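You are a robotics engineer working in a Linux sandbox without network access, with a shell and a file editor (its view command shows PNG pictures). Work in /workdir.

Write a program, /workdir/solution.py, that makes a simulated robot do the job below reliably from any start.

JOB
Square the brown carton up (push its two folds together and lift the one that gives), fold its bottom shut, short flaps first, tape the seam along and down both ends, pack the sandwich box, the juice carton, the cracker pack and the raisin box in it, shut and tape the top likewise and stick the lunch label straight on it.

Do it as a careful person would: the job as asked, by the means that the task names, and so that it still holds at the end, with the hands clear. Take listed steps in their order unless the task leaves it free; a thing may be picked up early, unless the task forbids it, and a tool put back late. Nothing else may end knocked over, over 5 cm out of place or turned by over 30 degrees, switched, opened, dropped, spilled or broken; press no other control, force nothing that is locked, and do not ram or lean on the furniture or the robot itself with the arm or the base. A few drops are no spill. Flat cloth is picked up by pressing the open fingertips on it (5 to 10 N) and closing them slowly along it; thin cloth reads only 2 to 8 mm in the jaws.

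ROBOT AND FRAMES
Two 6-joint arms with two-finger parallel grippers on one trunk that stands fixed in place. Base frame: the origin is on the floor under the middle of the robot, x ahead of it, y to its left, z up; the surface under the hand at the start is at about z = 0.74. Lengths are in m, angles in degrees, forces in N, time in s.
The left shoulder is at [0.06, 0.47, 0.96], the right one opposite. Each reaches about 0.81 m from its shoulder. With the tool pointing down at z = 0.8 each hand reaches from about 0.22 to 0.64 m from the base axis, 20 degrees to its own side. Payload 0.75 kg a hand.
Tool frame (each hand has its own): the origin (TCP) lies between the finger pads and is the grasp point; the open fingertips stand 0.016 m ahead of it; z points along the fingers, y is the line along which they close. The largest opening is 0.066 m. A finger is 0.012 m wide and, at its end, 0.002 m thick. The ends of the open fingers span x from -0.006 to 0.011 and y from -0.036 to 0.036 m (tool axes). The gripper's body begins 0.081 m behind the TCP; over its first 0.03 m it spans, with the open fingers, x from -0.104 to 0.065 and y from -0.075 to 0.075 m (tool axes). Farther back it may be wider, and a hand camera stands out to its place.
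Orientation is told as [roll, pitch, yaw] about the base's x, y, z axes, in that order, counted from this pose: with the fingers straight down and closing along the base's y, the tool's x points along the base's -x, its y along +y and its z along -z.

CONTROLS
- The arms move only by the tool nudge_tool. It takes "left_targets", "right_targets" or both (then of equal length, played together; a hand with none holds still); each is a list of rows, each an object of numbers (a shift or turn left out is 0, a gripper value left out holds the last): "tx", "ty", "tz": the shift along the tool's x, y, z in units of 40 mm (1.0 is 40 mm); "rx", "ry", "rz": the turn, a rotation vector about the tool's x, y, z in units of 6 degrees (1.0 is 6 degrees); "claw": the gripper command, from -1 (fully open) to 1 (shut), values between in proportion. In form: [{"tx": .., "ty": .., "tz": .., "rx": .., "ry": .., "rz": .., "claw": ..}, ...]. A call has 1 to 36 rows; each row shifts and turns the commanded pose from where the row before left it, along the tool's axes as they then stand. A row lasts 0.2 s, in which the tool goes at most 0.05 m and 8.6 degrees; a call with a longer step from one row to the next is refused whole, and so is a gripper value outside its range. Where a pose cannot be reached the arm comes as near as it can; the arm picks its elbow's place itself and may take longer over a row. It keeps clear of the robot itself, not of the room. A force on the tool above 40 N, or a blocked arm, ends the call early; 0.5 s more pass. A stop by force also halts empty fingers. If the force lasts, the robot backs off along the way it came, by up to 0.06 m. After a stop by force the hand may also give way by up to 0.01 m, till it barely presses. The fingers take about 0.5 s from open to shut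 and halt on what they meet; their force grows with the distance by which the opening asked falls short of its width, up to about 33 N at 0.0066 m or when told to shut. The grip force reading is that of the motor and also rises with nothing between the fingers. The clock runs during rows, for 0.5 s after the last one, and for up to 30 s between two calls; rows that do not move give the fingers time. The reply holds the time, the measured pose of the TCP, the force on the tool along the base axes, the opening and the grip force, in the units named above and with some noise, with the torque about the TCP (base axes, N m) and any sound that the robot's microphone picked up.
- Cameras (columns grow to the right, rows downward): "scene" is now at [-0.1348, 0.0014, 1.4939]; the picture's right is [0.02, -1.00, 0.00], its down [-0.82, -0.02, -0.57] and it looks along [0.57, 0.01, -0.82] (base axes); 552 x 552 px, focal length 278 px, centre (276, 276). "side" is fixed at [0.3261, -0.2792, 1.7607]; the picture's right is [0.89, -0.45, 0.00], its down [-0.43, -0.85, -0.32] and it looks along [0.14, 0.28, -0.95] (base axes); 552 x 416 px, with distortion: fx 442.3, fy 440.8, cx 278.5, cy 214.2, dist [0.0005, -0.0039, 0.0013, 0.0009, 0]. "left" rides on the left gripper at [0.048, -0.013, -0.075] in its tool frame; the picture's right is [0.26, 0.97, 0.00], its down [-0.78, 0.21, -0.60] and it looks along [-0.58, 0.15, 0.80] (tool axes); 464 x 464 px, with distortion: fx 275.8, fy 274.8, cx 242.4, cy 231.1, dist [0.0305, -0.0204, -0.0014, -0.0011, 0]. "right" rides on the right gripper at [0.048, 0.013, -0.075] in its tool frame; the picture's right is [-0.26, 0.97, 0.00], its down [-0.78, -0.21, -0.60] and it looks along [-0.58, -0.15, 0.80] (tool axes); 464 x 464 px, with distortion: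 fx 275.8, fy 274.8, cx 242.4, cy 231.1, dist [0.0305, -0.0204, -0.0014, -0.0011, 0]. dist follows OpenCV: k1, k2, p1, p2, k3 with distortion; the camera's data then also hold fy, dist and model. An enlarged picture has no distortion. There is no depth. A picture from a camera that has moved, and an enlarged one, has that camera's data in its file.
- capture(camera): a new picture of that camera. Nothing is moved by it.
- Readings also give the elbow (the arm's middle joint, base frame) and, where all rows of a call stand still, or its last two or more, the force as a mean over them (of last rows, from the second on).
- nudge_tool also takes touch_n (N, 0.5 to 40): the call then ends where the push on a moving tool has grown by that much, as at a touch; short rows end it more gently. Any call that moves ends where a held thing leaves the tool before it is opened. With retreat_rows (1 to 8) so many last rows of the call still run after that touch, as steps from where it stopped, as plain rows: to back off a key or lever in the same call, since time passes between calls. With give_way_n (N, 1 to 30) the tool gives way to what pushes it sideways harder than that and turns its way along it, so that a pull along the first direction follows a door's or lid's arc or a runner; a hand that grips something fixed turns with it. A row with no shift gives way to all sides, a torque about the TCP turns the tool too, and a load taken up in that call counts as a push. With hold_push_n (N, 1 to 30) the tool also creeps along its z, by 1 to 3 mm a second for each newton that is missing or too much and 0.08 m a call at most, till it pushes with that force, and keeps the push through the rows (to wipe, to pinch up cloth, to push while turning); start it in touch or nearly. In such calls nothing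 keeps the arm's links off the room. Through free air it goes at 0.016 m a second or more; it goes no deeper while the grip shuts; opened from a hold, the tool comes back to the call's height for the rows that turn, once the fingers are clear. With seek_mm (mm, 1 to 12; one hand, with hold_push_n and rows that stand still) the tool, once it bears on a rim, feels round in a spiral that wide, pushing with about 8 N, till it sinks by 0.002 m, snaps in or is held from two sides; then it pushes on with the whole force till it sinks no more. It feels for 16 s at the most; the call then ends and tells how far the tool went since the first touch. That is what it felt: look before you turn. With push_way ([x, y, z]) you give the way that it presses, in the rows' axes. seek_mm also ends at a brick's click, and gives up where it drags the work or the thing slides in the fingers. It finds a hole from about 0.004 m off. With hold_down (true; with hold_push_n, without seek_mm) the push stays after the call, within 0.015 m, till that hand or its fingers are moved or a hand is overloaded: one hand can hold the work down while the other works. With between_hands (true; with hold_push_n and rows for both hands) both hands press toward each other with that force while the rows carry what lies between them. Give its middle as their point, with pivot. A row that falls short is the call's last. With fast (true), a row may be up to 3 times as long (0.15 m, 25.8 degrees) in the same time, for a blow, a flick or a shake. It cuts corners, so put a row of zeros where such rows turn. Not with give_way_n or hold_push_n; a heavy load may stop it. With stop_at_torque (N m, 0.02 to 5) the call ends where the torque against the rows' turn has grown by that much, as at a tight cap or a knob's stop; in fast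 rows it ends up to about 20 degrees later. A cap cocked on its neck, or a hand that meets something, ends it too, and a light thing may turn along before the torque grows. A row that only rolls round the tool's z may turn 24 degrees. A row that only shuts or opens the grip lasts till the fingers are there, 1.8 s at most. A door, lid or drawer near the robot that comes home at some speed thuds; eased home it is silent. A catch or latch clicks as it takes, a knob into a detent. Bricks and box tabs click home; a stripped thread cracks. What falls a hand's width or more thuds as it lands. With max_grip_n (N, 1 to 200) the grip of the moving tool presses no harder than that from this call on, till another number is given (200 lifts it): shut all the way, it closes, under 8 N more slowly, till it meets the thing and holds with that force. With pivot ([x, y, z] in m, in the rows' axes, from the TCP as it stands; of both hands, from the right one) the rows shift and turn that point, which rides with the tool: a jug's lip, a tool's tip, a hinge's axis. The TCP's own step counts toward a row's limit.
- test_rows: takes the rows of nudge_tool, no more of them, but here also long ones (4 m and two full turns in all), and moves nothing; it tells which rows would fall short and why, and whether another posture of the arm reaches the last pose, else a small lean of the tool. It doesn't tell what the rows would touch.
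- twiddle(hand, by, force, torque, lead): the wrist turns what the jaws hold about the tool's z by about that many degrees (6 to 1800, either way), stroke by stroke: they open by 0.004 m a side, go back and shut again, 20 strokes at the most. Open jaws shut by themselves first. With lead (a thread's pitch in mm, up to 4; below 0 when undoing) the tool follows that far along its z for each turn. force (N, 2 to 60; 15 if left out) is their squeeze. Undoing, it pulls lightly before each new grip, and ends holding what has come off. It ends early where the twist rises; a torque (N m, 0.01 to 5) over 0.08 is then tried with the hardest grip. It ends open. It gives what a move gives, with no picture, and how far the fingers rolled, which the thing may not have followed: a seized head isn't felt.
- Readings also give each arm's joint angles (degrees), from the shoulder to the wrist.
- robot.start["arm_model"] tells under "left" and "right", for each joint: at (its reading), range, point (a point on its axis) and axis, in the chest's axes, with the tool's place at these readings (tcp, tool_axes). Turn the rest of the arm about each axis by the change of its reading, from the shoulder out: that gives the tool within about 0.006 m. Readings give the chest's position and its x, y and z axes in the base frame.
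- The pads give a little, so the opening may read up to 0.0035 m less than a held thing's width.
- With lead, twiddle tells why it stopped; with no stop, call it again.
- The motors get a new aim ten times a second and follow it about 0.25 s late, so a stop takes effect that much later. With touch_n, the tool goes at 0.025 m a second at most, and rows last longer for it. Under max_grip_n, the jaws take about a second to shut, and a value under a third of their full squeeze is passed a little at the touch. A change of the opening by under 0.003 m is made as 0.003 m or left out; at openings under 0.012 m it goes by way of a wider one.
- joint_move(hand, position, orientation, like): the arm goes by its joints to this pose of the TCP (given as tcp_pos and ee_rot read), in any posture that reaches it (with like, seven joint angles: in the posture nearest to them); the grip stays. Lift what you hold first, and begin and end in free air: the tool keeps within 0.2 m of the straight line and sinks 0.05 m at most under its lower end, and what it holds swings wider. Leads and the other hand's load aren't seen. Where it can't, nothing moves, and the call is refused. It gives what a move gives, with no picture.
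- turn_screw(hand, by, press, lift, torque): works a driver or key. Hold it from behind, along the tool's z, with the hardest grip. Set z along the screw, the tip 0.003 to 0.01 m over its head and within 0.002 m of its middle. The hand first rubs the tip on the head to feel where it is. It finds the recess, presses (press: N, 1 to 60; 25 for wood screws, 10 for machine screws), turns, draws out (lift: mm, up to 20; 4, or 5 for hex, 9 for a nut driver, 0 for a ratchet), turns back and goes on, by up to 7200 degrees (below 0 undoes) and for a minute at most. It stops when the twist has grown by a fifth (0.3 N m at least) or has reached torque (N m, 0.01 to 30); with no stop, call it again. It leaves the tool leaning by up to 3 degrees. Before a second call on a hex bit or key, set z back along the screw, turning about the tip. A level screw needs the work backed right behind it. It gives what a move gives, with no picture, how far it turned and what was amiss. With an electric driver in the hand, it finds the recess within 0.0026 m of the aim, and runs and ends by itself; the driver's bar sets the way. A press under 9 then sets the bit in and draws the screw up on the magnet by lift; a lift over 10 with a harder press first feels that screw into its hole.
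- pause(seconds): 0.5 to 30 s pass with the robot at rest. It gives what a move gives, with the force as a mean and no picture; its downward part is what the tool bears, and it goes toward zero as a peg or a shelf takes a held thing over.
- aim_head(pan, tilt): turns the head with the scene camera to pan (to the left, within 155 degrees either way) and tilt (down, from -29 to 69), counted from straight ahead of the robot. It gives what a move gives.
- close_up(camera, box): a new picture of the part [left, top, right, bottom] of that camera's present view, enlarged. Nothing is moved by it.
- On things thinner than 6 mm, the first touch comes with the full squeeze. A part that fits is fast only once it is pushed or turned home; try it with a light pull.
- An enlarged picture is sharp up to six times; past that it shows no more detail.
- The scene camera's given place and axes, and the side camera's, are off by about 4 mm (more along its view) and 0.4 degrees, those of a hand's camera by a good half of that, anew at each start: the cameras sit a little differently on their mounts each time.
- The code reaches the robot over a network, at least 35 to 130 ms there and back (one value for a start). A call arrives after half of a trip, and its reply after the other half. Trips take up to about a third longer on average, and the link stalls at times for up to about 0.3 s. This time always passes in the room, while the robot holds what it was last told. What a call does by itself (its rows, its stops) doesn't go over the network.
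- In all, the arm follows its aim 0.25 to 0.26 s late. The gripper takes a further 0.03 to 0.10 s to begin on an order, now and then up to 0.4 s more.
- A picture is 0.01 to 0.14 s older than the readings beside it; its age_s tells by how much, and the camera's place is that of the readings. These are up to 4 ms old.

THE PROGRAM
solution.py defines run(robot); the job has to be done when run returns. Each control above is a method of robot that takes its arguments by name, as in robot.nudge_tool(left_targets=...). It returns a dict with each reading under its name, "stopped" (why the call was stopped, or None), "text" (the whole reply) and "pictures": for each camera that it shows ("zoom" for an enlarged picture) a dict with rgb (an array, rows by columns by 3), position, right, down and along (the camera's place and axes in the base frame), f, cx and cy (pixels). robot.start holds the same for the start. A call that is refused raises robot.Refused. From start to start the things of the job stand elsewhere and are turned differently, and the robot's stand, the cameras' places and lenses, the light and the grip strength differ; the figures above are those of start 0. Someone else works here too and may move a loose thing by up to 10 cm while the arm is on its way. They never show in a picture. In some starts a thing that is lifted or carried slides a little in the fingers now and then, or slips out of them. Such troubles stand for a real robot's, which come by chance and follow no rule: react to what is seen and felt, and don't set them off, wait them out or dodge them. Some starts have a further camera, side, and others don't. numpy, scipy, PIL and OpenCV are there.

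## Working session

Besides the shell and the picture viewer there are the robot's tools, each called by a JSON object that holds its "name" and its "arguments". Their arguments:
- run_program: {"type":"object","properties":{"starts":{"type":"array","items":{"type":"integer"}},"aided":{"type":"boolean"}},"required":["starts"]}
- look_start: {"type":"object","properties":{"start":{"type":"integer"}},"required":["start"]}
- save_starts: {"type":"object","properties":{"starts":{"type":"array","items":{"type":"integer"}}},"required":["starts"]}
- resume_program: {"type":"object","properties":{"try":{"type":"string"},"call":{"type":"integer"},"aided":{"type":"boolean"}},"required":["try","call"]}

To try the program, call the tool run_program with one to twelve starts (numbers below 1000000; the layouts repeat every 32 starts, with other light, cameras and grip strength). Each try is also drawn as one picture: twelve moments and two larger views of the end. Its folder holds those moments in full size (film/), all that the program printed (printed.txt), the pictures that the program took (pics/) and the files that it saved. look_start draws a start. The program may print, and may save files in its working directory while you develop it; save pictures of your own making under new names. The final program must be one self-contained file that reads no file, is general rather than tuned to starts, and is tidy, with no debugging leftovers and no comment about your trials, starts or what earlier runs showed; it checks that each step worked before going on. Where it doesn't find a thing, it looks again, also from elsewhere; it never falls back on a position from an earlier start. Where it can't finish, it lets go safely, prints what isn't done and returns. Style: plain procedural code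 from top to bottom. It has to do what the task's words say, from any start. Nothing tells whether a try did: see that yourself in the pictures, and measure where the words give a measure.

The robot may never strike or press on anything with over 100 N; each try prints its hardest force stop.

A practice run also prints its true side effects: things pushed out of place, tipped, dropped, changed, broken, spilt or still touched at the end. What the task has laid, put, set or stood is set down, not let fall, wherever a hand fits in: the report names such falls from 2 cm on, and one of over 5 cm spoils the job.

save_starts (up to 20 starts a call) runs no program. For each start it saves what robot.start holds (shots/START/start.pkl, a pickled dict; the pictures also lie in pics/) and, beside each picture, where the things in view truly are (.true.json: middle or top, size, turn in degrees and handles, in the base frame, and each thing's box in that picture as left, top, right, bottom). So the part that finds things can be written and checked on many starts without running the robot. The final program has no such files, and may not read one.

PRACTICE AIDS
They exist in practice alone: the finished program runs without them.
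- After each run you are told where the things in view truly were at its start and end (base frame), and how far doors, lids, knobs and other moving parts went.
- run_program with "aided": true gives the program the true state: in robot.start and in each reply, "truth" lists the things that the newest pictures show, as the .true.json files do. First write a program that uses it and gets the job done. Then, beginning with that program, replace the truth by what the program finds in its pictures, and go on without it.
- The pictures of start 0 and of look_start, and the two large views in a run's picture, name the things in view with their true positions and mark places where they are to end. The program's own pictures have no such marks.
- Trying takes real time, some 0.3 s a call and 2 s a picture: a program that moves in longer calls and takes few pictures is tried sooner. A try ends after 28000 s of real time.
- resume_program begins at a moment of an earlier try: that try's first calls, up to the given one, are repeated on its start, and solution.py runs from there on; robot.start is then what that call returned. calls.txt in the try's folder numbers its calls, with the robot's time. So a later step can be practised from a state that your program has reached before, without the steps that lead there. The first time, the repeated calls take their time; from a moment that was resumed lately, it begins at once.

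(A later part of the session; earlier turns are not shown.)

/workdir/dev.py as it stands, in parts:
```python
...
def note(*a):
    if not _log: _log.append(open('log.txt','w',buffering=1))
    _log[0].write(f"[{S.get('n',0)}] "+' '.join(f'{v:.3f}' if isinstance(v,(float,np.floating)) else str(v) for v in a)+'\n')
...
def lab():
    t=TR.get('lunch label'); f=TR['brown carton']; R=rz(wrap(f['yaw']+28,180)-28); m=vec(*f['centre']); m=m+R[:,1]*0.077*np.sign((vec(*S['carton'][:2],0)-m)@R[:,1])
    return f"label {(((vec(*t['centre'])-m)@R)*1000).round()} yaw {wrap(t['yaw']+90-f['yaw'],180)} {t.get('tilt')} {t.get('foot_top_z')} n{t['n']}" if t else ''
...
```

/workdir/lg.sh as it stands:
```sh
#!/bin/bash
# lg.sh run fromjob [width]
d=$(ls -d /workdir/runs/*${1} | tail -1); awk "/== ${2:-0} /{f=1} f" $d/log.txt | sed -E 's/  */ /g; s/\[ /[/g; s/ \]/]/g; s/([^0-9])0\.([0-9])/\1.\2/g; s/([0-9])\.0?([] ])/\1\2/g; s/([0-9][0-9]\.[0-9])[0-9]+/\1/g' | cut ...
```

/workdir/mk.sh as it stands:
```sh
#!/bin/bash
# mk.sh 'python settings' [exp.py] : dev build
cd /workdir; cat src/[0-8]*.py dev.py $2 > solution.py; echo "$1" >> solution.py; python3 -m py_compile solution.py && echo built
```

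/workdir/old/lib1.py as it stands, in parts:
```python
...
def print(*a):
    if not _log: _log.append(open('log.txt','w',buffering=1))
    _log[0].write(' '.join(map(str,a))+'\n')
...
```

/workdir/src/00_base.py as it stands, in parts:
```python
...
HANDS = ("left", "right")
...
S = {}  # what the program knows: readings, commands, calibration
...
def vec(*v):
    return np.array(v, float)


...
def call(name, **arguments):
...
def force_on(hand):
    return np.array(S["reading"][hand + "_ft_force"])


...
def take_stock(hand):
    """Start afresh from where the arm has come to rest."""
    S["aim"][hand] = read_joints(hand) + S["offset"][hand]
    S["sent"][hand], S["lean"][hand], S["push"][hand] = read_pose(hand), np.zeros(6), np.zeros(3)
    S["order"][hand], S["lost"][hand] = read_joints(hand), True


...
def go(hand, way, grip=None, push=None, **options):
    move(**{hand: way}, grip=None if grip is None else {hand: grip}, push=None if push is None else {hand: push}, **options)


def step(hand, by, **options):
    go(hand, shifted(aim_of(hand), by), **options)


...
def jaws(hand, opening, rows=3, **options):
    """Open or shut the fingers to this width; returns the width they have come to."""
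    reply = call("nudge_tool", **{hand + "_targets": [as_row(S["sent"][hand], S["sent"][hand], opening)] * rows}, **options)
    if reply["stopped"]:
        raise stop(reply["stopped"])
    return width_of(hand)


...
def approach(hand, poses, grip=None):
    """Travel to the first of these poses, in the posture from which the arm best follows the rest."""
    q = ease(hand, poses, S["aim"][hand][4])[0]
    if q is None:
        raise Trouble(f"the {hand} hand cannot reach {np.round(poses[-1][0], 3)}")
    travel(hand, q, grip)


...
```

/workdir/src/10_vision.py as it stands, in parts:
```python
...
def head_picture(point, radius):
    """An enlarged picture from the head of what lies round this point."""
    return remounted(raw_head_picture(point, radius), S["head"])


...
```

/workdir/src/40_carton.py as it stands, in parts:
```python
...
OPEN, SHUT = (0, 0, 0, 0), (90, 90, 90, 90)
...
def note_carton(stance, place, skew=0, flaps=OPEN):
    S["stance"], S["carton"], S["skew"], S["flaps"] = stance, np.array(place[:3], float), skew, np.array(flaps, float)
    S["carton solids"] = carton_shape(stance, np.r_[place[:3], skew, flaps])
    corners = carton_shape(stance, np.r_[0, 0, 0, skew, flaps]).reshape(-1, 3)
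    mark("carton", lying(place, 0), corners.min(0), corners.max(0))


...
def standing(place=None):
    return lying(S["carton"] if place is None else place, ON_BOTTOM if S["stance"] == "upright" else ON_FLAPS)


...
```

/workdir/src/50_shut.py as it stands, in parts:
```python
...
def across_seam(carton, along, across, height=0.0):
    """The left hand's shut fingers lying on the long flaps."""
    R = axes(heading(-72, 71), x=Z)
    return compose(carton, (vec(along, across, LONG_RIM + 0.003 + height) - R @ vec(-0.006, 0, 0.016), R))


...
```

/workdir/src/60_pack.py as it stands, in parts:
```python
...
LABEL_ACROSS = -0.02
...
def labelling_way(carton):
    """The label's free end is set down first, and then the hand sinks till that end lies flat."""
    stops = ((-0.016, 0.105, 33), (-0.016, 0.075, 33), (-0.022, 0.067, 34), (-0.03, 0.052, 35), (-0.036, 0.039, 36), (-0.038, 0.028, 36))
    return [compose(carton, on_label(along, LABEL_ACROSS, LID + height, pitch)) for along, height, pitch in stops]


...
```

```bash
cd /workdir; ./lg.sh 083_start23 0 150 | head -24; ./lg.sh 083_start25 0 150 | grep -v "^\[[0-9]*\]  *[lr] p" | sed -n '/== 6 /,/== 7 /p;/== 16/,$p'; cat src/30_things.py
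```

```text
[0] == 0 get_ready t=0 cpu=0
[45] calibrated .945
[56] == 1 square_up t=100 cpu=5
[57] seen on its side [.499 .111] [-81 89 0 0 0 0] .000 | m[.5 .111 .746] y-80 t0 
[60] here [.5 .111 -80.5 .13] 17877.7
[60] place [.325 .095 -90 .14] 13.1
[60] place [-.011 -.007] 2.610
[61] TROUBLE the right hand cannot reach [.303 .002 .769]
[68] seen on its side [.499 .111] [-81 88 0 0 0 0] .000 | m[.5 .111 .746] y-80 t0 
[71] here [.5 .111 -80.5 .13] 17877.9
[71] place [.325 .095 -90 .14] 13.1
[71] place [-.011 -.007] 2.610
[72] TROUBLE the right hand cannot reach [.303 .002 .769]
[79] seen on its side [.499 .111] [-81 89 0 0 0 0] .000 | m[.5 .111 .746] y-80 t0 
[82] here [.5 .111 -80.5 .13] 17879.3
[82] place [.325 .095 -90 .14] 13.1
[82] place [-.011 -.007] 2.610
[83] TROUBLE the right hand cannot reach [.303 .002 .769]
[90] seen on its side [.499 .111] [-81 89 0 0 0 0] .000 | m[.5 .111 .746] y-80 t0 
[93] here [.5 .111 -80.5 .13] 17877.0
[93] place [.325 .095 -90 .14] 13.1
[93] place [-.011 -.007] 2.600
[94] TROUBLE the right hand cannot reach [.303 .002 .769]
[101] seen on its side [.499 .111] [-81 89 0 0 0 0] .000 | m[.5 .111 .746] y-80 t0 
[179] == 6 tape_seam bottom up t=385 cpu=21
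[180] seen bottom up [.327 -.097] [-28 3 89 88 54 53] .010 | m[.324 -.091 .866] y-28 t90 bbf=53 fbf=52 ftf=2 lbf=89 rbf=89 rw=87
[180] here 3.014
[185] gun 20 [-1.5 3.188 0] .978
[188] gun width .030
[197] gun 0 [-2.25 3.188 0] .973
[200] gun width .022
[204] held [47.5 .007 .007] .598 .022
[206] confirm [0 1 0] 288
[210] free [.321 -.689 3.068]
[211] heard: rip
[212] heard: rip, rip
[215] heard: rip
[216] bear -.100 [3.5 1.9 8.3]
[218] heard: rip
[224] bear .600 [4.4 2.8 8.8]
[226] heard: rip, snap
[230] heard: rip
[232] down roller [-119 -11 -24] lean 49 skew -4 al 42 side 8 F [-15 9 -3] m [.321 -.089]
[236] heard: rip
[237] down roller [-121 -11 -54] lean 49 skew -7 al 40 side 9 F [-8 0 2] m [.321 -.089]
[239] heard: snap
[249] seen bottom up [.327 -.095] [-28 4 90 90 89 92] .000 | m[.324 -.089 .866] y-28 t90 bbf=90 fbf=90 ftf=1 lbf=90 rbf=90 rw=87
[249] here 3.145
[250] tape [0 1 1 0 1 1 0 0 0 10 37 37 37 37 36 34 32 31 29 27]
[250] tape [33 31 27]
[252] tape [8 8 7]
[258] gun 0 [-1.875 2.438 0] .982
[261] gun width .022
[265] held [46.5 .004 .006] .584 .022
[267] confirm [0 1 0] 106
[271] free [1.851 -.28 1.424]
[272] heard: rip
[273] heard: rip
[276] heard: rip
[277] bear -.800 [2.8 .7 5.7]
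[279] heard: rip
[285] bear .300 [4.3 3.3 9.5]
[287] heard: rip, rip, rip, rip
[291] heard: rip
[293] down roller [-122 -12 -28] lean 47 skew -5 al 40 side 10 F [-11 6 -6] m [.321 -.088]
[297] heard: rip
[298] down roller [-121 -11 -55] lean 48 skew -7 al 38 side 10 F [-8 1 1] m [.321 -.089]
[300] heard: snap
[310] seen bottom up [.326 -.094] [-28 4 90 90 90 92] .010 | m[.323 -.089 .866] y-28 t90 bbf=90 fbf=90 ftf=1 lbf=90 rbf=90 rw=87
[310] here 4.015
[311] tape [13 17 21 25 27 30 33 35 36 38 38 37 38 37 36 34 32 31 30 28]
[311] tape [33 29 28]
[313] tape [9 8 7]
[313] == 7 lay_on_end t=616 cpu=27
[497] == 16 tape_seam upright t=976 cpu=52
[498] seen upright [.337 -.072] [-34 -2 88 88 50 52] .000 | m[.335 -.067 .792] y-34 t90 btf=51 rtf=89
[498] here 4.052
[503] gun 8 [-1.312 2.25 0] .984
[506] gun width .024
[515] gun 0 [-2.062 2.625 0] .973
[518] gun width .022
[522] held [46.5 .006 .004] .601 .022
[524] confirm [1 0 0] 94
[528] free [1.356 -1.302 1.583]
[529] heard: rip
[530] heard: rip, rip
[533] heard: rip
[534] bear .500 [5.9 3.4 14.5]
[536] heard: rip
[542] bear .000 [2.8 2.1 6.3]
[544] heard: rip, rip, rip, rip
[548] heard: rip
[550] down roller [-119 -5 -8] lean 53 skew -4 al 41 side 5 F [-18 8 -2] m [.332 -.066]
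[553] heard: rip
[554] heard: rip, snap, rip
[555] down roller [-125 -15 -53] lean 48 skew -9 al 37 side 10 F [-6 -1 1] m [.332 -.066]
[557] heard: snap
[567] seen upright [.337 -.072] [-34 -2 90 90 89 92] .000 | m[.335 -.067 .792] y-34 t90 btf=90 rtf=90
[567] here 4.052
[568] tape [4 3 7 12 17 20 23 27 29 30 32 34 34 35 36 36 35 35 33 31]
[568] tape [8 8 8]
[570] tape [8 7 7]
[570] == 17 stick_label t=1099 cpu=56
[572] seen upright [.337 -.072] [-34 -2 90 90 89 92] .000 | m[.335 -.067 .792] y-34 t90 btf=90 rtf=90
[574] seen upright [.337 -.072] [-34 -2 90 90 89 92] .000 | m[.335 -.067 .792] y-34 t90 btf=90 rtf=90
[574] here 4.052
[580] label [4 0 0] -.500 .875
[586] confirm [1 0 0] 132
[592] laid | m[.335 -.067 .792] y-34 t90 bbf=90 btf=90 fbf=90 ftf=90 ltf=90 lw=87 rtf=90 rw=87 F [-1 1 8] [-0 -4 2]
[592] label [1 -23 74] yaw .0 31 [.845, .888] n592
[595] laid | m[.335 -.067 .792] y-34 t90 bbf=90 btf=90 fbf=90 ftf=90 ltf=90 lw=87 rtf=90 rw=87 F [-0 1 9] [-2 -11 2]
[595] label [-4 -24 55] yaw .0 5 [.845, .849] n595
[600] seen upright [.337 -.072] [-34 -2 90 90 89 92] .000 | m[.335 -.067 .792] y-34 t90 btf=90 rtf=90
[601] label at [-.007 -.023 -1.5] label [-4 -24 53] yaw .0 0 [.845, .846] n601
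[623] seen upright [.333 -.072] [-29 -2 90 90 90 92] .000 | m[.33 -.067 .792] y-29 t90 btf=90 rtf=90
[624] label at [-.007 -.025 1] label [-4 -23 53] yaw .0 0 [.845, .845] n624
[624] == end t=1190 cpu=60


# --------------------------------------------------------- the loose things

def block(centre, sides):
    return (centre + (CORNERS - 0.5) * sides)[None]


def drum(x, y, radius, low, high):
    return np.array([[(x + radius * cosd(a), y + radius * sind(a), z) for a in range(0, 360, 18) for z in (low, high)]])


def lying(x, z):
    """The pose of a thing from its place and yaw on the table."""
    return vec(x[0], x[1], z), rz(x[2])


def numbers_of(pose):
    return vec(pose[0][0], pose[0][1], atand(pose[1][1, 0], pose[1][0, 0]))


PACKS = {"sandwich box": ("yellow", vec(0.125, 0.052, 0.04)), "juice carton": ("orange", vec(0.118, 0.047, 0.038)),
         "cracker pack": ("blue", vec(0.1, 0.045, 0.028)), "raisin box": ("red", vec(0.062, 0.042, 0.022))}
TRAY_TOP, GUN_LEVEL, LABEL_LEVEL = TABLE + 0.004, TABLE + 0.029, TABLE + 0.075
LEFT_SIDE, RIGHT_SIDE = vec(0.42, 0.33, TABLE), vec(0.43, -0.33, TABLE)
ROLLER, ROLLER_RADIUS = vec(0.1415, -0.0505, 0), 0.012
HANDLE = block(vec(-0.093, -0.017, 0), (0.128, 0.02, 0.03))
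ROLL, HUB = drum(0.033, 0.0105, 0.054, -0.023, 0.025), drum(0.033, 0.0105, 0.037, 0.024, 0.025)
LABEL, LABEL_BAND = block(0 * X, (0.114, 0.076, 0)), block(0.045 * X, (0.024, 0.076, 0))


def settle(cam, parts, pose, steps=(0.004, 0.004, 2)):
    """The pose on the table, near this one, at which the solids of all parts best cover their weights."""
    def score(x):
        return sum(under(cam, weights, placed(lying(x, pose[0][2]), solids))[0] for weights, solids in parts)

    return lying(climb(score, numbers_of(pose), steps)[0], pose[0][2])


def stands_out(cam, mask, pose, solid, margin):
    """How much more of the mask lies on the solid than on and round it."""
    wider = solid + np.sign(solid - solid.mean(1)) * (margin, margin, 0)
    return share(cam, mask, placed(pose, solid)) - share(cam, mask, placed(pose, wider))


def pack_weights(cam, name, near):
    """Above zero on the patches of a pack's colour and of about its size, stripes and letters filled in; zero on the carton."""
    carton = grown(cover(cam, S["carton solids"]), 4)
    mask = np.zeros_like(carton)
    for patch in blobs(colour(cam, PACKS[name][0]) * ~carton, 30):
        if bounding_box(on_level(cam, np.argwhere(patch)[::3, ::-1], near[2]))[1] < 0.21:
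            mask |= patch
    stripe = int(min(0.012 * cam["f"] / norm(near - cam["position"]), 35))
    return (grown(grown(mask, stripe), -stripe) - np.float32(0.3)) * ~carton


def find_pack(cam, name, near, radius):
    solid = block(0 * X, PACKS[name][1])
    near = vec(near[0], near[1], TRAY_TOP + PACKS[name][1][2] / 2)
    weights = pack_weights(cam, name, near)
    own = (weights > 0).astype(np.float32)
    starts = [vec(p[0], p[1], yaw) for p in scattered(cam, own, near, radius, 0.014) for yaw in range(0, 180, 30)]
    x, score = best_of(lambda x: stands_out(cam, own, lying(x, near[2]), solid, 0.018), starts, (0.008, 0.008, 8))
    pose = settle(cam, [(weights, solid)], lying(x, near[2])) if score > 0.25 else None
    return pose if pose and share(cam, own, placed(pose, solid)) > 0.6 else None


def note_pack(name, pose):
    S["at"][name] = pose
    mark(name, pose, -PACKS[name][1] / 2, PACKS[name][1] / 2)


def look_for_packs():
    """Find the one blue thing, and then the other packs and the tray beside it."""
    blue = seek("cracker pack", lambda cam: find_pack(cam, "cracker pack", LEFT_SIDE, 0.36), "left", LEFT_SIDE, 0.34)[0]
    for name in PACKS:
        note_pack(name, seek(name, lambda cam: find_pack(cam, name, blue, 0.18), "left", blue, 0.24))
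    a, b = S["at"]["sandwich box"][0], S["at"]["raisin box"][0]
    tray = vec(*(a + b)[:2] / 2, atand(*(a - b)[1::-1]))
    mark("tray", lying(tray, TABLE), (-0.148, -0.085, 0), (0.152, 0.085, 0.01))
    S["left edge"] = footprint(tray, (0.15, 0.085))[:, 1].max() + 0.04


def gun_parts(cam):
    red, tape = colour(cam, "red"), colour(cam, "tape")
    return [(2 * red - 1, HANDLE), (red - 0.5, HUB), (np.maximum(red, tape) - 0.5, ROLL)]


def find_gun(cam):
    red, tape = colour(cam, "red"), colour(cam, "tape")

    def score(x):
        pose = lying(x, GUN_LEVEL)
        return stands_out(cam, red, pose, HANDLE, 0.02) + share(cam, red, placed(pose, HUB)) / 2 + share(cam, tape, placed(pose, ROLL))

    handles = scattered(cam, red, vec(0.35, -0.28, GUN_LEVEL), 0.3, 0.016)
    x, best = best_of(score, [vec(*(p - rz(yaw) @ HANDLE[0].mean(0))[:2], yaw) for p in handles for yaw in range(-150, -20, 15)], (0.008, 0.008, 4))
    return settle(cam, gun_parts(cam), lying(x, GUN_LEVEL)) if best > 1.15 else None


def note_gun(pose):
    S["at"]["gun"] = pose
    mark("gun", pose, (-0.03, -0.06, -0.029), (0.154, 0.065, 0.029))
    mark("gun handle", pose, (-0.157, -0.027, -0.029), (-0.03, -0.007, 0.015))


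def look_for_gun():
    near = seek("tape gun", find_gun, "right", RIGHT_SIDE, 0.33)
    cam = head_picture(near[0], 0.18)
    note_gun(settle(cam, gun_parts(cam), near))


def label_parts(cam):
    green = colour(cam, "green")
    return [(np.maximum(green, hsv(cam)[2] > 0.68) - 0.5, LABEL), (green - 0.5, LABEL_BAND)]


def find_label(cam, near, radius, yaws=range(-75, 76, 15)):
    """The label lying level with this place; its x runs from the white end to the green one."""
    parts, bands = label_parts(cam), scattered(cam, colour(cam, "green"), near, radius, 0.01)
    starts = [vec(*(p - 0.045 * heading(yaw))[:2], yaw) for p in bands for yaw in yaws]
    x, score = best_of(lambda x: sum(share(cam, weights, placed(lying(x, near[2]), solid)) for weights, solid in parts), starts, (0.006, 0.006, 6))
    return settle(cam, parts, lying(x, near[2])) if score > 0.45 else None


def look_for_feeder():
    near = seek("label", lambda cam: find_label(cam, vec(0.53, -0.3, LABEL_LEVEL), 0.3), "right", RIGHT_SIDE, 0.33)
    cam = head_picture(near[0], 0.11)
    S["at"]["label"] = settle(cam, label_parts(cam), near)
    mark("feeder", S["at"]["label"], (-0.057, -0.06, -0.075), (0.086, 0.06, 0.001))


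def look_for_table_edge():
    """Find where the bright table top begins in front of the robot, and keep the work off its back."""
    plan, places = plan_view(head_picture(vec(0.3, 0, TABLE), 0.45), vec(0.3, 0), (0.14, 0.4), TABLE, 0.003)
    light = shades(plan)[2]
    bright = (light > 0.8 * np.percentile(light[:15], 85)).mean(1) > 0.1
    S["edge"] = places[np.argmin(np.r_[bright[:-1], False]), 0, 0]
    back = max(0.58, S["edge"] + 0.34, footprint(S["carton"], FLAT)[:, 0].max() + 0.01)
    mark("back", (back * X + TABLE * Z, np.eye(3)), (0, -0.22), (0.3, 0.21, 0.27))


def look_for_brown_things():
    """Note what the head sees of the carton's colour that is not the carton."""
    cam = head_picture(vec(0.5, -0.03, TABLE + 0.08), 0.45)
    others = grown(grown(colour(cam, "card") > 0, -1), 3) & ~grown(cover(cam, flat_solids(*S["carton"])), 8)
    S["brown things"] = cam, others.astype(np.float32)


def survey():
    look_for_brown_things()
    look_for_table_edge()
    look_for_packs()
    look_for_gun()
    look_for_feeder()
```

```bash
cd /workdir; sed -n '595,620p' runs/081_start25/calls.txt | awk '{printf "%s %s %s | ", $1,$2,$4}'; cat > solution.py <<'E'
import numpy as np
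from scipy.spatial.transform import Rotation
def run(robot):
    for cam in ('scene','right','side'):
        try: r=robot.capture(camera=cam)
        except Exception as e: continue
        for t in r['truth']:
            if 'label' in t['name'] or t['name']=='brown carton': print(cam,{k:v for k,v in t.items() if k in('name','centre','yaw','tilt','foot_top_z','size')})
    r=robot.pause(seconds=0.5)
    R=Rotation.from_euler('xyz',r['right_ee_rot'],degrees=True).as_matrix()@np.diag([-1,1,-1])
    print(r['right_tcp_pos'],R.round(2).tolist(),np.degrees(np.arctan2(R[1,0],R[0,0])),r['right_joint angles'],r['right_gripper_width'])
    robot.close_up(camera='scene',box=[250,230,370,350])
E
```

```text
595 1155.2 nudge_tool | 596 1156.2 nudge_tool | 597 1157.5 nudge_tool | 598 1157.5 capture | 599 1159.6 nudge_tool | 600 1161.2 nudge_tool | 601 1163.8 nudge_tool | 602 1166.4 nudge_tool | 603 1168.5 nudge_tool | 604 1168.6 close_up | 605 1170.2 nudge_tool | 606 1172.8 nudge_tool | 607 1178.7 nudge_tool | 608 1180.3 nudge_tool | 609 1181.5 nudge_tool | 610 1182.9 nudge_tool | 611 1184.8 nudge_tool | 612 1185.8 nudge_tool | 613 1187.0 nudge_tool | 614 1193.0 nudge_tool | 615 1200.8 nudge_tool | 616 1200.8 close_up | 617 1201.5 close_up | 618 1205.6 nudge_tool | 619 1206.8 nudge_tool | 620 1207.8 nudge_tool | 
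```

{"name": "resume_program", "arguments": {"try": "081_start25", "call": 604, "aided": true}}

```text
start 25: the program ran to its end; ended at 1170 s after 5 calls; force stops 2, the hardest at 40 N; side effects: lunch label is still touched; picture: runs/084_start25/film.png
truly, at the start (base frame, m): brown carton middle [0.381, 0.02, 0.742], turned -123.0 degrees; sandwich box middle [0.349, 0.23, 0.764], turned 169.0 degrees; brown carton inside top [0.344, 0.044, 0.818], turned -123.0 degrees; juice carton middle [0.364, 0.306, 0.763], turned 169.0 degrees; cracker pack middle [0.377, 0.378, 0.758], turned 169.0 degrees; raisin box middle [0.39, 0.447, 0.755], turned 169.0 degrees; lunch label middle [0.437, -0.301, 0.815], turned -121.0 degrees; brown carton back wall middle [0.299, -0.105, 0.751], turned to 178.0 degrees (shut 90.0, open 0.0); brown carton left wall middle [0.398, 0.045, 0.748], turned to 2.0 degrees (shut 90.0, open 0.0); brown carton back top flap middle [0.374, -0.154, 0.751], turned to 0.0 degrees (shut 90.0, open 0.0); brown carton back bottom flap middle [0.225, -0.057, 0.751], turned to 0.0 degrees (shut 90.0, open 0.0); brown carton front top flap middle [0.456, -0.029, 0.742], turned to 0.0 degrees (shut 90.0, open 0.0); brown carton left top flap middle [0.469, -0.001, 0.748], turned to 0.0 degrees (shut 90.0, open 0.0); brown carton front bottom flap middle [0.307, 0.069, 0.742], turned to 0.0 degrees (shut 90.0, open 0.0); brown carton left bottom flap middle [0.327, 0.092, 0.748], turned to 0.0 degrees (shut 90.0, open 0.0); leaflet middle [0.645, 0.003, 0.873], turned -86.0 degrees
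truly, at the end (base frame, m): brown carton middle [0.376, -0.005, 0.792], turned -34.0 degrees; sandwich box middle [0.278, -0.033, 0.767], turned -128.0 degrees; juice carton middle [0.386, -0.098, 0.766], turned 54.0 degrees; cracker pack middle [0.337, -0.06, 0.757], turned 50.0 degrees; raisin box middle [0.346, -0.046, 0.782], turned -128.0 degrees; lunch label middle [0.331, -0.095, 0.927], turned -124.0 degrees; brown carton back top flap middle [0.31, -0.1, 0.843], turned to 90.2 degrees (shut 90.0, open 0.0); brown carton left top flap middle [0.276, -0.03, 0.839], turned to 90.0 degrees (shut 90.0, open 0.0); brown carton front top flap middle [0.355, -0.037, 0.843], turned to 90.3 degrees (shut 90.0, open 0.0); brown carton right top flap middle [0.389, -0.107, 0.839], turned to 90.0 degrees (shut 90.0, open 0.0); brown carton back wall middle [0.288, -0.131, 0.792], turned to 89.6 degrees (shut 90.0, open 0.0); brown carton left wall middle [0.244, -0.008, 0.792], turned to 90.4 degrees (shut 90.0, open 0.0); brown carton right wall middle [0.42, -0.129, 0.792], turned to 90.4 degrees (shut 90.0, open 0.0); brown carton left bottom flap middle [0.276, -0.03, 0.745], turned to 89.7 degrees (shut 90.0, open 0.0); brown carton front bottom flap middle [0.355, -0.037, 0.742], turned to 90.0 degrees (shut 90.0, open 0.0); label feeder middle [0.459, -0.315, 0.777], turned -122.0 degrees
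truly, parts that move: brown carton back wall turns from 90 (shut) to 0 (open) degrees: 178 at the start, 45 to 178 on the way, 89.6 at the end; brown carton left wall turns from 90 (shut) to 0 (open) degrees: 2 at the start, 2 to 135 on the way, 90.4 at the end; brown carton back top flap turns from 90 (shut) to 0 (open) degrees: 0 at the start, -3.9 to 90.3 on the way, 90.2 at the end; brown carton back bottom flap turns from 90 (shut) to 0 (open) degrees: 0 at the start, 0 to 90.3 on the way, 90 at the end; brown carton front top flap turns from 90 (shut) to 0 (open) degrees: 0 at the start, -0.4 to 90.3 on the way, 90.3 at the end; brown carton left top flap turns from 90 (shut) to 0 (open) degrees: 0 at the start, 0 to 121.7 on the way, 90 at the end; brown carton front bottom flap turns from 90 (shut) to 0 (open) degrees: 0 at the start, -1.4 to 90.3 on the way, 90 at the end; brown carton left bottom flap turns from 90 (shut) to 0 (open) degrees: 0 at the start, 0 to 137.4 on the way, 89.7 at the end
scene {'name': 'brown carton', 'centre': [0.376, -0.005, 0.792], 'size': [0.21, 0.101, 0.004], 'yaw': -34.0, 'tilt': 90, 'foot_top_z': [0.742, 0.843]}
scene {'name': 'lunch label', 'centre': [0.331, -0.096, 0.927], 'size': [0.076, 0.114, 0.0], 'yaw': -124.0, 'tilt': 45, 'foot_top_z': [0.888, 0.965]}
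right {'name': 'brown carton', 'centre': [0.376, -0.005, 0.792], 'size': [0.21, 0.101, 0.004], 'yaw': -34.0, 'tilt': 90, 'foot_top_z': [0.742, 0.843]}
right {'name': 'lunch label', 'centre': [0.332, -0.096, 0.927], 'size': [0.076, 0.114, 0.0], 'yaw': -124.0, 'tilt': 45, 'foot_top_z': [0.889, 0.965]}
side {'name': 'brown carton', 'centre': [0.376, -0.005, 0.792], 'size': [0.21, 0.101, 0.004], 'yaw': -34.0, 'tilt': 90, 'foot_top_z': [0.742, 0.843]}
side {'name': 'lunch label', 'centre': [0.331, -0.096, 0.927], 'size': [0.076, 0.114, 0.0], 'yaw': -124.0, 'tilt': 46, 'foot_top_z': [0.888, 0.965]}
side {'name': 'label feeder', 'centre': [0.459, -0.315, 0.777], 'size': [0.12, 0.118, 0.075], 'yaw': -122.0, 'tilt': 0, 'foot_top_z': [0.74, 0.815]}
[0.2963, -0.0693, 0.9643] [[0.55, 0.43, 0.71], [0.83, -0.33, -0.45], [0.04, 0.84, -0.54]] 56.40000000000001 [79.1, 33.9, 0.0, 76.1, -51.9, 95.7, -148.9] 0.0001
```

```bash
cd /workdir; cat > exp.py <<'E'

def probe():
    for h in HANDS: take_stock(h)
    note_carton("upright", vec(0.334,-0.073,-34), 0, SHUT)
    carton=standing(); u, way = carton[1][:, 0], labelling_way(carton)
    above, down = (across_seam(carton, 0.042, LABEL_ACROSS, height) for height in (0.04, 0))
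    def w(t):
        call('capture',camera='right'); head_picture(vec(*S['carton'][:2],0.84),0.15); note(t,lab(),force_on('right'),force_on('left'))
    w(0)
    go("right", way[1], speed=0.04); w(1)
    for k in (2,3,4,5): go("right", way[k], speed=0.03); w(k)
    approach("left", [above, down], grip=0); w('above')
    go("left", down, speed=0.04); w('down')
    go("left", down, push=-8 * Z, least=3); w('press')
    jaws("right", 0.012); w('open')
    step("right", -0.03 * u - 0.008 * Z, speed=0.03); w('off')
    return True
E
./mk.sh "RESUME=('083_start25',17); JOB[17]=('probe',probe)" exp.py; sed -n '/def across_seam/,/^$/p' src/50_shut.py
```

```text
built
def across_seam(carton, along, across, height=0.0):
    """The left hand's shut fingers lying on the long flaps."""
    R = axes(heading(-72, 71), x=Z)
    return compose(carton, (vec(along, across, LONG_RIM + 0.003 + height) - R @ vec(-0.006, 0, 0.016), R))
```

{"name": "resume_program", "arguments": {"try": "081_start25", "call": 604, "aided": true}}

```text
start 25: the program ran to its end; ended at 1196 s after 34 calls; force stops 0; side effects: lunch label is still touched; lunch carton front top is still touched; picture: runs/085_start25/film.png
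truly, at the start (base frame, m): brown carton middle [0.381, 0.02, 0.742], turned -123.0 degrees; sandwich box middle [0.349, 0.23, 0.764], turned 169.0 degrees; brown carton inside top [0.344, 0.044, 0.818], turned -123.0 degrees; juice carton middle [0.364, 0.306, 0.763], turned 169.0 degrees; cracker pack middle [0.377, 0.378, 0.758], turned 169.0 degrees; raisin box middle [0.39, 0.447, 0.755], turned 169.0 degrees; lunch label middle [0.437, -0.301, 0.815], turned -121.0 degrees; brown carton back wall middle [0.299, -0.105, 0.751], turned to 178.0 degrees (shut 90.0, open 0.0); brown carton left wall middle [0.398, 0.045, 0.748], turned to 2.0 degrees (shut 90.0, open 0.0); brown carton back top flap middle [0.374, -0.154, 0.751], turned to 0.0 degrees (shut 90.0, open 0.0); brown carton back bottom flap middle [0.225, -0.057, 0.751], turned to 0.0 degrees (shut 90.0, open 0.0); brown carton front top flap middle [0.456, -0.029, 0.742], turned to 0.0 degrees (shut 90.0, open 0.0); brown carton left top flap middle [0.469, -0.001, 0.748], turned to 0.0 degrees (shut 90.0, open 0.0); brown carton front bottom flap middle [0.307, 0.069, 0.742], turned to 0.0 degrees (shut 90.0, open 0.0); brown carton left bottom flap middle [0.327, 0.092, 0.748], turned to 0.0 degrees (shut 90.0, open 0.0); leaflet middle [0.645, 0.003, 0.873], turned -86.0 degrees
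truly, at the end (base frame, m): brown carton middle [0.376, -0.005, 0.792], turned -34.0 degrees; lunch label middle [0.316, -0.085, 0.847], turned -124.0 degrees; brown carton right top flap middle [0.389, -0.107, 0.839], turned to 89.9 degrees (shut 90.0, open 0.0); brown carton left top flap middle [0.276, -0.03, 0.839], turned to 89.9 degrees (shut 90.0, open 0.0); brown carton back top flap middle [0.31, -0.1, 0.843], turned to 90.1 degrees (shut 90.0, open 0.0); brown carton front top flap middle [0.355, -0.037, 0.843], turned to 90.2 degrees (shut 90.0, open 0.0); brown carton right wall middle [0.42, -0.129, 0.792], turned to 90.4 degrees (shut 90.0, open 0.0); brown carton left wall middle [0.244, -0.008, 0.792], turned to 90.4 degrees (shut 90.0, open 0.0); brown carton back wall middle [0.288, -0.131, 0.792], turned to 89.6 degrees (shut 90.0, open 0.0); label feeder middle [0.459, -0.315, 0.777], turned -122.0 degrees; leaflet middle [0.663, 0.003, 0.873], turned -90.0 degrees; red tape gun middle [0.306, -0.444, 0.769], turned -70.0 degrees; lunch tray middle [0.369, 0.336, 0.745], turned 169.0 degrees
truly, parts that move: brown carton back wall turns from 90 (shut) to 0 (open) degrees: 178 at the start, 89.6 to 178 on the way, 89.6 at the end; brown carton left wall turns from 90 (shut) to 0 (open) degrees: 2 at the start, 2 to 90.4 on the way, 90.4 at the end; brown carton back top flap turns from 90 (shut) to 0 (open) degrees: 0 at the start, 0 to 90.2 on the way, 90.1 at the end; brown carton back bottom flap turns from 90 (shut) to 0 (open) degrees: 0 at the start, 0 to 0 on the way, 0 at the end; brown carton front top flap turns from 90 (shut) to 0 (open) degrees: 0 at the start, 0 to 90.3 on the way, 90.2 at the end; brown carton left top flap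 turns from 90 (shut) to 0 (open) degrees: 0 at the start, 0 to 90 on the way, 89.9 at the end; brown carton front bottom flap turns from 90 (shut) to 0 (open) degrees: 0 at the start, 0 to 0 on the way, 0 at the end; brown carton left bottom flap turns from 90 (shut) to 0 (open) degrees: 0 at the start, 0 to 0 on the way, 0 at the end
The carton is packed, taped and labelled.
```

```bash
cd /workdir; cat $(ls -d runs/*_start25 | tail -1)/log.txt | cut -c1-200
```

```text
[570] == 17 probe  t=1099 cpu=0
[572] 0 label [ 14. -23. 135.] yaw 0.0 45 [0.889, 0.965] n572 [-6.9 -4.7 -0.3] [ 0.4 -0.3 -2.3]
[576] 1 label [ 15. -25.  99.] yaw 0.0 46 [0.853, 0.93] n576 [ 1.7 12.6 -1.8] [ 0.3 -0.4  0.4]
[579] 2 label [  8. -25.  93.] yaw 0.0 47 [0.845, 0.924] n579 [-1.8 -9.9  1.7] [1.2 0.  0. ]
[582] 3 label [  6. -24.  85.] yaw 0.0 36 [0.845, 0.91] n582 [-1.  -6.8  2.5] [-0.1  0.  -0.6]
[585] 4 label [  3. -24.  79.] yaw 0.0 28 [0.844, 0.898] n585 [-1.3 -9.6  2.6] [ 0.3 -0.6 -0.8]
[588] 5 label [  2. -23.  74.] yaw 0.0 21 [0.845, 0.887] n588 [-0.4 -3.   3. ] [ 0.4 -0.4  0.1]
[592] above label [  2. -23.  73.] yaw 0.0 21 [0.845, 0.886] n592 [-0.1 -3.5  2.4] [-6.7  6.6  2. ]
[595] down label [  2. -23.  73.] yaw 0.0 21 [0.845, 0.886] n595 [ 0.1 -3.3  1.9] [-7.   6.8  3.4]
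[598] press label [  1. -23.  73.] yaw 0.0 25 [0.844, 0.886] n598 [-0.1 -2.6  0.9] [ 2.4 -2.9  8.4]
[601] open label [  2. -23.  70.] yaw 0.0 5 [0.845, 0.879] n601 [0.1 3.4 1.9] [ 2.7 -0.8 10.9]
[604] off label [ -5. -23.  55.] yaw 0.0 5 [0.844, 0.849] n604 [ -0.6 -11.5   1.7] [ 1.5 -1.  10.3]
[604] == end t=1196 cpu=1
```

```bash
cd /workdir; cat > probe.py <<'E'
import numpy as np
from scipy.spatial.transform import Rotation
def run(robot):
    s=robot.start
    print({k:s[k] for k in s if 'force' in k or 'tcp' in k or 'rot' in k or 'width' in k})
    r=robot.close_up(camera='scene',box=[270,230,390,350])
    for t in r['truth']:
        if 'label' in t['name'] or t['name']=='brown carton': print({k:v for k,v in t.items() if k in('name','centre','yaw','tilt','foot_top_z')})
    robot.capture(camera='right'); robot.capture(camera='left')
E
cp probe.py solution.py
```

```text
(no output)
```

{"name": "resume_program", "arguments": {"try": "081_start25", "call": 609, "aided": true}}

```text
start 25: the program ran to its end; ended at 1182 s after 3 calls; force stops 0; side effects: lunch label is still touched; picture: runs/086_start25/film.png
truly, at the start (base frame, m): brown carton middle [0.381, 0.02, 0.742], turned -123.0 degrees; sandwich box middle [0.349, 0.23, 0.764], turned 169.0 degrees; brown carton inside top [0.344, 0.044, 0.818], turned -123.0 degrees; juice carton middle [0.364, 0.306, 0.763], turned 169.0 degrees; cracker pack middle [0.377, 0.378, 0.758], turned 169.0 degrees; raisin box middle [0.39, 0.447, 0.755], turned 169.0 degrees; lunch label middle [0.437, -0.301, 0.815], turned -121.0 degrees; brown carton back wall middle [0.299, -0.105, 0.751], turned to 178.0 degrees (shut 90.0, open 0.0); brown carton left wall middle [0.398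, 0.045, 0.748], turned to 2.0 degrees (shut 90.0, open 0.0); brown carton back top flap middle [0.374, -0.154, 0.751], turned to 0.0 degrees (shut 90.0, open 0.0); brown carton back bottom flap middle [0.225, -0.057, 0.751], turned to 0.0 degrees (shut 90.0, open 0.0); brown carton front top flap middle [0.456, -0.029, 0.742], turned to 0.0 degrees (shut 90.0, open 0.0); brown carton left top flap middle [0.469, -0.001, 0.748], turned to 0.0 degrees (shut 90.0, open 0.0); brown carton front bottom flap middle [0.307, 0.069, 0.742], turned to 0.0 degrees (shut 90.0, open 0.0); brown carton left bottom flap middle [0.327, 0.092, 0.748], turned to 0.0 degrees (shut 90.0, open 0.0); leaflet middle [0.645, 0.003, 0.873], turned -86.0 degrees
truly, at the end (base frame, m): brown carton middle [0.376, -0.005, 0.792], turned -34.0 degrees; lunch label middle [0.321, -0.088, 0.867], turned -124.0 degrees; brown carton right top flap middle [0.389, -0.107, 0.839], turned to 89.9 degrees (shut 90.0, open 0.0); brown carton back top flap middle [0.31, -0.1, 0.843], turned to 90.1 degrees (shut 90.0, open 0.0); brown carton front top flap middle [0.355, -0.037, 0.843], turned to 90.3 degrees (shut 90.0, open 0.0); brown carton left top flap middle [0.276, -0.03, 0.839], turned to 89.9 degrees (shut 90.0, open 0.0); brown carton right wall middle [0.42, -0.129, 0.792], turned to 90.4 degrees (shut 90.0, open 0.0); brown carton back wall middle [0.288, -0.131, 0.792], turned to 89.6 degrees (shut 90.0, open 0.0); brown carton left wall middle [0.244, -0.008, 0.792], turned to 90.4 degrees (shut 90.0, open 0.0); label feeder middle [0.459, -0.315, 0.777], turned -122.0 degrees; leaflet middle [0.663, 0.003, 0.873], turned -90.0 degrees; red tape gun middle [0.306, -0.444, 0.769], turned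 -70.0 degrees; lunch tray middle [0.369, 0.336, 0.745], turned 169.0 degrees
truly, parts that move: brown carton back wall turns from 90 (shut) to 0 (open) degrees: 178 at the start, 89.6 to 178 on the way, 89.6 at the end; brown carton left wall turns from 90 (shut) to 0 (open) degrees: 2 at the start, 2 to 90.4 on the way, 90.4 at the end; brown carton back top flap turns from 90 (shut) to 0 (open) degrees: 0 at the start, 0 to 90.2 on the way, 90.1 at the end; brown carton back bottom flap turns from 90 (shut) to 0 (open) degrees: 0 at the start, 0 to 0 on the way, 0 at the end; brown carton front top flap turns from 90 (shut) to 0 (open) degrees: 0 at the start, 0 to 90.3 on the way, 90.3 at the end; brown carton left top flap turns from 90 (shut) to 0 (open) degrees: 0 at the start, 0 to 90 on the way, 89.9 at the end; brown carton front bottom flap turns from 90 (shut) to 0 (open) degrees: 0 at the start, 0 to 0 on the way, 0 at the end; brown carton left bottom flap turns from 90 (shut) to 0 (open) degrees: 0 at the start, 0 to 0 on the way, 0 at the end
{'left_tcp_pos': [0.3577, -0.0908, 0.8525], 'left_ee_rot': [-2.3, 70.8, 69.1], 'left_ft_force': [-2.4, 3.4, 11.6], 'left_gripper_width': 0.0, 'left_gripper_force': 20.8, 'right_tcp_pos': [0.2794, -0.0577, 0.8882], 'right_ee_rot': [54.0, 2.3, -123.8], 'right_ft_force': [-0.8, -3.2, 1.1], 'right_gripper_width': 0.0001, 'right_gripper_force': 26.8}
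{'name': 'brown carton', 'centre': [0.376, -0.005, 0.792], 'yaw': -34.0, 'tilt': 90, 'foot_top_z': [0.742, 0.843]}
{'name': 'lunch label', 'centre': [0.321, -0.088, 0.867], 'yaw': -124.0, 'tilt': 33, 'foot_top_z': [0.844, 0.89]}
{'name': 'label feeder', 'centre': [0.459, -0.315, 0.777], 'yaw': -122.0, 'tilt': 0, 'foot_top_z': [0.74, 0.815]}
```

{"name": "resume_program", "arguments": {"try": "081_start25", "call": 611, "aided": true}}

```text
start 25: the program ran to its end; ended at 1185 s after 3 calls; force stops 0; side effects: lunch label is still touched; lunch carton front top is still touched; picture: runs/087_start25/film.png
truly, at the start (base frame, m): brown carton middle [0.381, 0.02, 0.742], turned -123.0 degrees; sandwich box middle [0.349, 0.23, 0.764], turned 169.0 degrees; brown carton inside top [0.344, 0.044, 0.818], turned -123.0 degrees; juice carton middle [0.364, 0.306, 0.763], turned 169.0 degrees; cracker pack middle [0.377, 0.378, 0.758], turned 169.0 degrees; raisin box middle [0.39, 0.447, 0.755], turned 169.0 degrees; lunch label middle [0.437, -0.301, 0.815], turned -121.0 degrees; brown carton back wall middle [0.299, -0.105, 0.751], turned to 178.0 degrees (shut 90.0, open 0.0); brown carton left wall middle [0.398, 0.045, 0.748], turned to 2.0 degrees (shut 90.0, open 0.0); brown carton back top flap middle [0.374, -0.154, 0.751], turned to 0.0 degrees (shut 90.0, open 0.0); brown carton back bottom flap middle [0.225, -0.057, 0.751], turned to 0.0 degrees (shut 90.0, open 0.0); brown carton front top flap middle [0.456, -0.029, 0.742], turned to 0.0 degrees (shut 90.0, open 0.0); brown carton left top flap middle [0.469, -0.001, 0.748], turned to 0.0 degrees (shut 90.0, open 0.0); brown carton front bottom flap middle [0.307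, 0.069, 0.742], turned to 0.0 degrees (shut 90.0, open 0.0); brown carton left bottom flap middle [0.327, 0.092, 0.748], turned to 0.0 degrees (shut 90.0, open 0.0); leaflet middle [0.645, 0.003, 0.873], turned -86.0 degrees
truly, at the end (base frame, m): brown carton middle [0.376, -0.005, 0.792], turned -34.0 degrees; lunch label middle [0.317, -0.087, 0.851], turned -119.0 degrees; brown carton right top flap middle [0.389, -0.107, 0.839], turned to 89.9 degrees (shut 90.0, open 0.0); brown carton left top flap middle [0.276, -0.03, 0.839], turned to 89.9 degrees (shut 90.0, open 0.0); brown carton back top flap middle [0.31, -0.1, 0.843], turned to 90.1 degrees (shut 90.0, open 0.0); brown carton front top flap middle [0.355, -0.037, 0.843], turned to 90.2 degrees (shut 90.0, open 0.0); brown carton right wall middle [0.42, -0.129, 0.792], turned to 90.4 degrees (shut 90.0, open 0.0); brown carton left wall middle [0.244, -0.008, 0.792], turned to 90.4 degrees (shut 90.0, open 0.0); brown carton back wall middle [0.288, -0.131, 0.792], turned to 89.6 degrees (shut 90.0, open 0.0); label feeder middle [0.459, -0.315, 0.777], turned -122.0 degrees; leaflet middle [0.663, 0.003, 0.873], turned -90.0 degrees; red tape gun middle [0.306, -0.444, 0.769], turned -70.0 degrees; lunch tray middle [0.369, 0.336, 0.745], turned 169.0 degrees
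truly, parts that move: brown carton back wall turns from 90 (shut) to 0 (open) degrees: 178 at the start, 89.6 to 178 on the way, 89.6 at the end; brown carton left wall turns from 90 (shut) to 0 (open) degrees: 2 at the start, 2 to 90.4 on the way, 90.4 at the end; brown carton back top flap turns from 90 (shut) to 0 (open) degrees: 0 at the start, 0 to 90.1 on the way, 90.1 at the end; brown carton back bottom flap turns from 90 (shut) to 0 (open) degrees: 0 at the start, 0 to 0 on the way, 0 at the end; brown carton front top flap turns from 90 (shut) to 0 (open) degrees: 0 at the start, 0 to 90.3 on the way, 90.2 at the end; brown carton left top flap turns from 90 (shut) to 0 (open) degrees: 0 at the start, 0 to 89.9 on the way, 89.9 at the end; brown carton front bottom flap turns from 90 (shut) to 0 (open) degrees: 0 at the start, 0 to 0 on the way, 0 at the end; brown carton left bottom flap turns from 90 (shut) to 0 (open) degrees: 0 at the start, 0 to 0 on the way, 0 at the end
{'left_tcp_pos': [0.3578, -0.0904, 0.8517], 'left_ee_rot': [-2.7, 70.7, 68.7], 'left_ft_force': [-2.5, 4.0, 11.1], 'left_gripper_width': 0.0, 'left_gripper_force': 20.9, 'right_tcp_pos': [0.2542, -0.042, 0.8805], 'right_ee_rot': [53.7, 2.1, -123.7], 'right_ft_force': [-1.1, -11.6, 0.7], 'right_gripper_width': 0.0121, 'right_gripper_force': 0.1}
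{'name': 'brown carton', 'centre': [0.376, -0.005, 0.792], 'yaw': -34.0, 'tilt': 90, 'foot_top_z': [0.742, 0.843]}
{'name': 'lunch label', 'centre': [0.317, -0.087, 0.851], 'yaw': -119.0, 'tilt': 12, 'foot_top_z': [0.844, 0.858]}
{'name': 'label feeder', 'centre': [0.459, -0.315, 0.777], 'yaw': -122.0, 'tilt': 0, 'foot_top_z': [0.74, 0.815]}
```

```bash
cd /workdir; ls runs/086_start25/pics runs/087_start25/pics; python3 - <<'E'
import cv2,glob,numpy as np
rows=[]
for r in('086','087'):
    rows.append(np.hstack([cv2.resize(cv2.imread(p),(480,480)) for p in sorted(glob.glob(f'/workdir/runs/{r}_start25/pics/*.png'))[-3:]]))
cv2.imwrite('/workdir/v/a.png',np.vstack(rows))
E
```

```text
runs/086_start25/pics:
668_zoom.json
668_zoom.png
669_right.json
669_right.png
670_left.json
670_left.png

runs/087_start25/pics:
671_zoom.json
671_zoom.png
672_right.json
672_right.png
673_left.json
673_left.png
```

View /workdir/v/a.png

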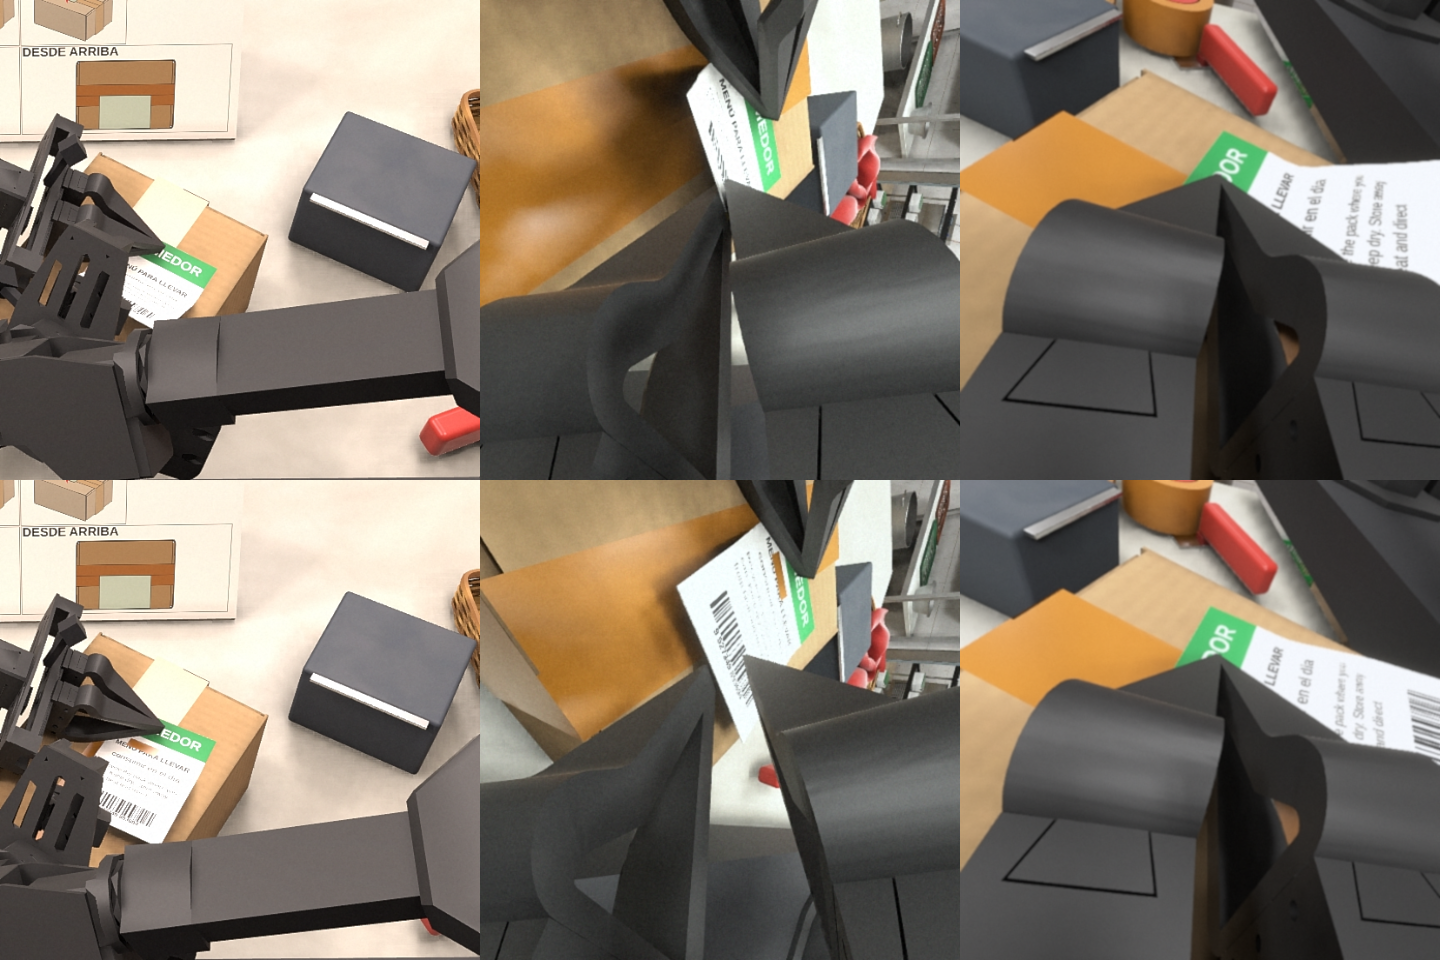

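```bash
cd /workdir; cat > solution.py <<'E'
import numpy as np
from scipy.spatial.transform import Rotation
def run(robot):
    s=robot.start
    R=Rotation.from_euler('xyz',s['right_ee_rot'],degrees=True).as_matrix()@np.diag([-1,1,-1])
    def w(tag):
        r=robot.capture(camera='right')
        for t in r['truth']:
            if 'lunch label' in t['name']: print(tag,[v for k,v in t.items() if k in('centre','yaw','tilt','foot_top_z')],r.get('right_ft_force'))
    w(0)
    robot.nudge_tool(right_targets=[dict(claw=1-2*0.012/0.066)]*3); w('open')
    d=R.T@(np.array([-0.829*0.03,0.559*0.03,-0.008]))/0.04/6
    for k in range(6):
        robot.nudge_tool(right_targets=[dict(tx=d[0],ty=d[1],tz=d[2])]); w(k)
E
```

```text
(no output)
```

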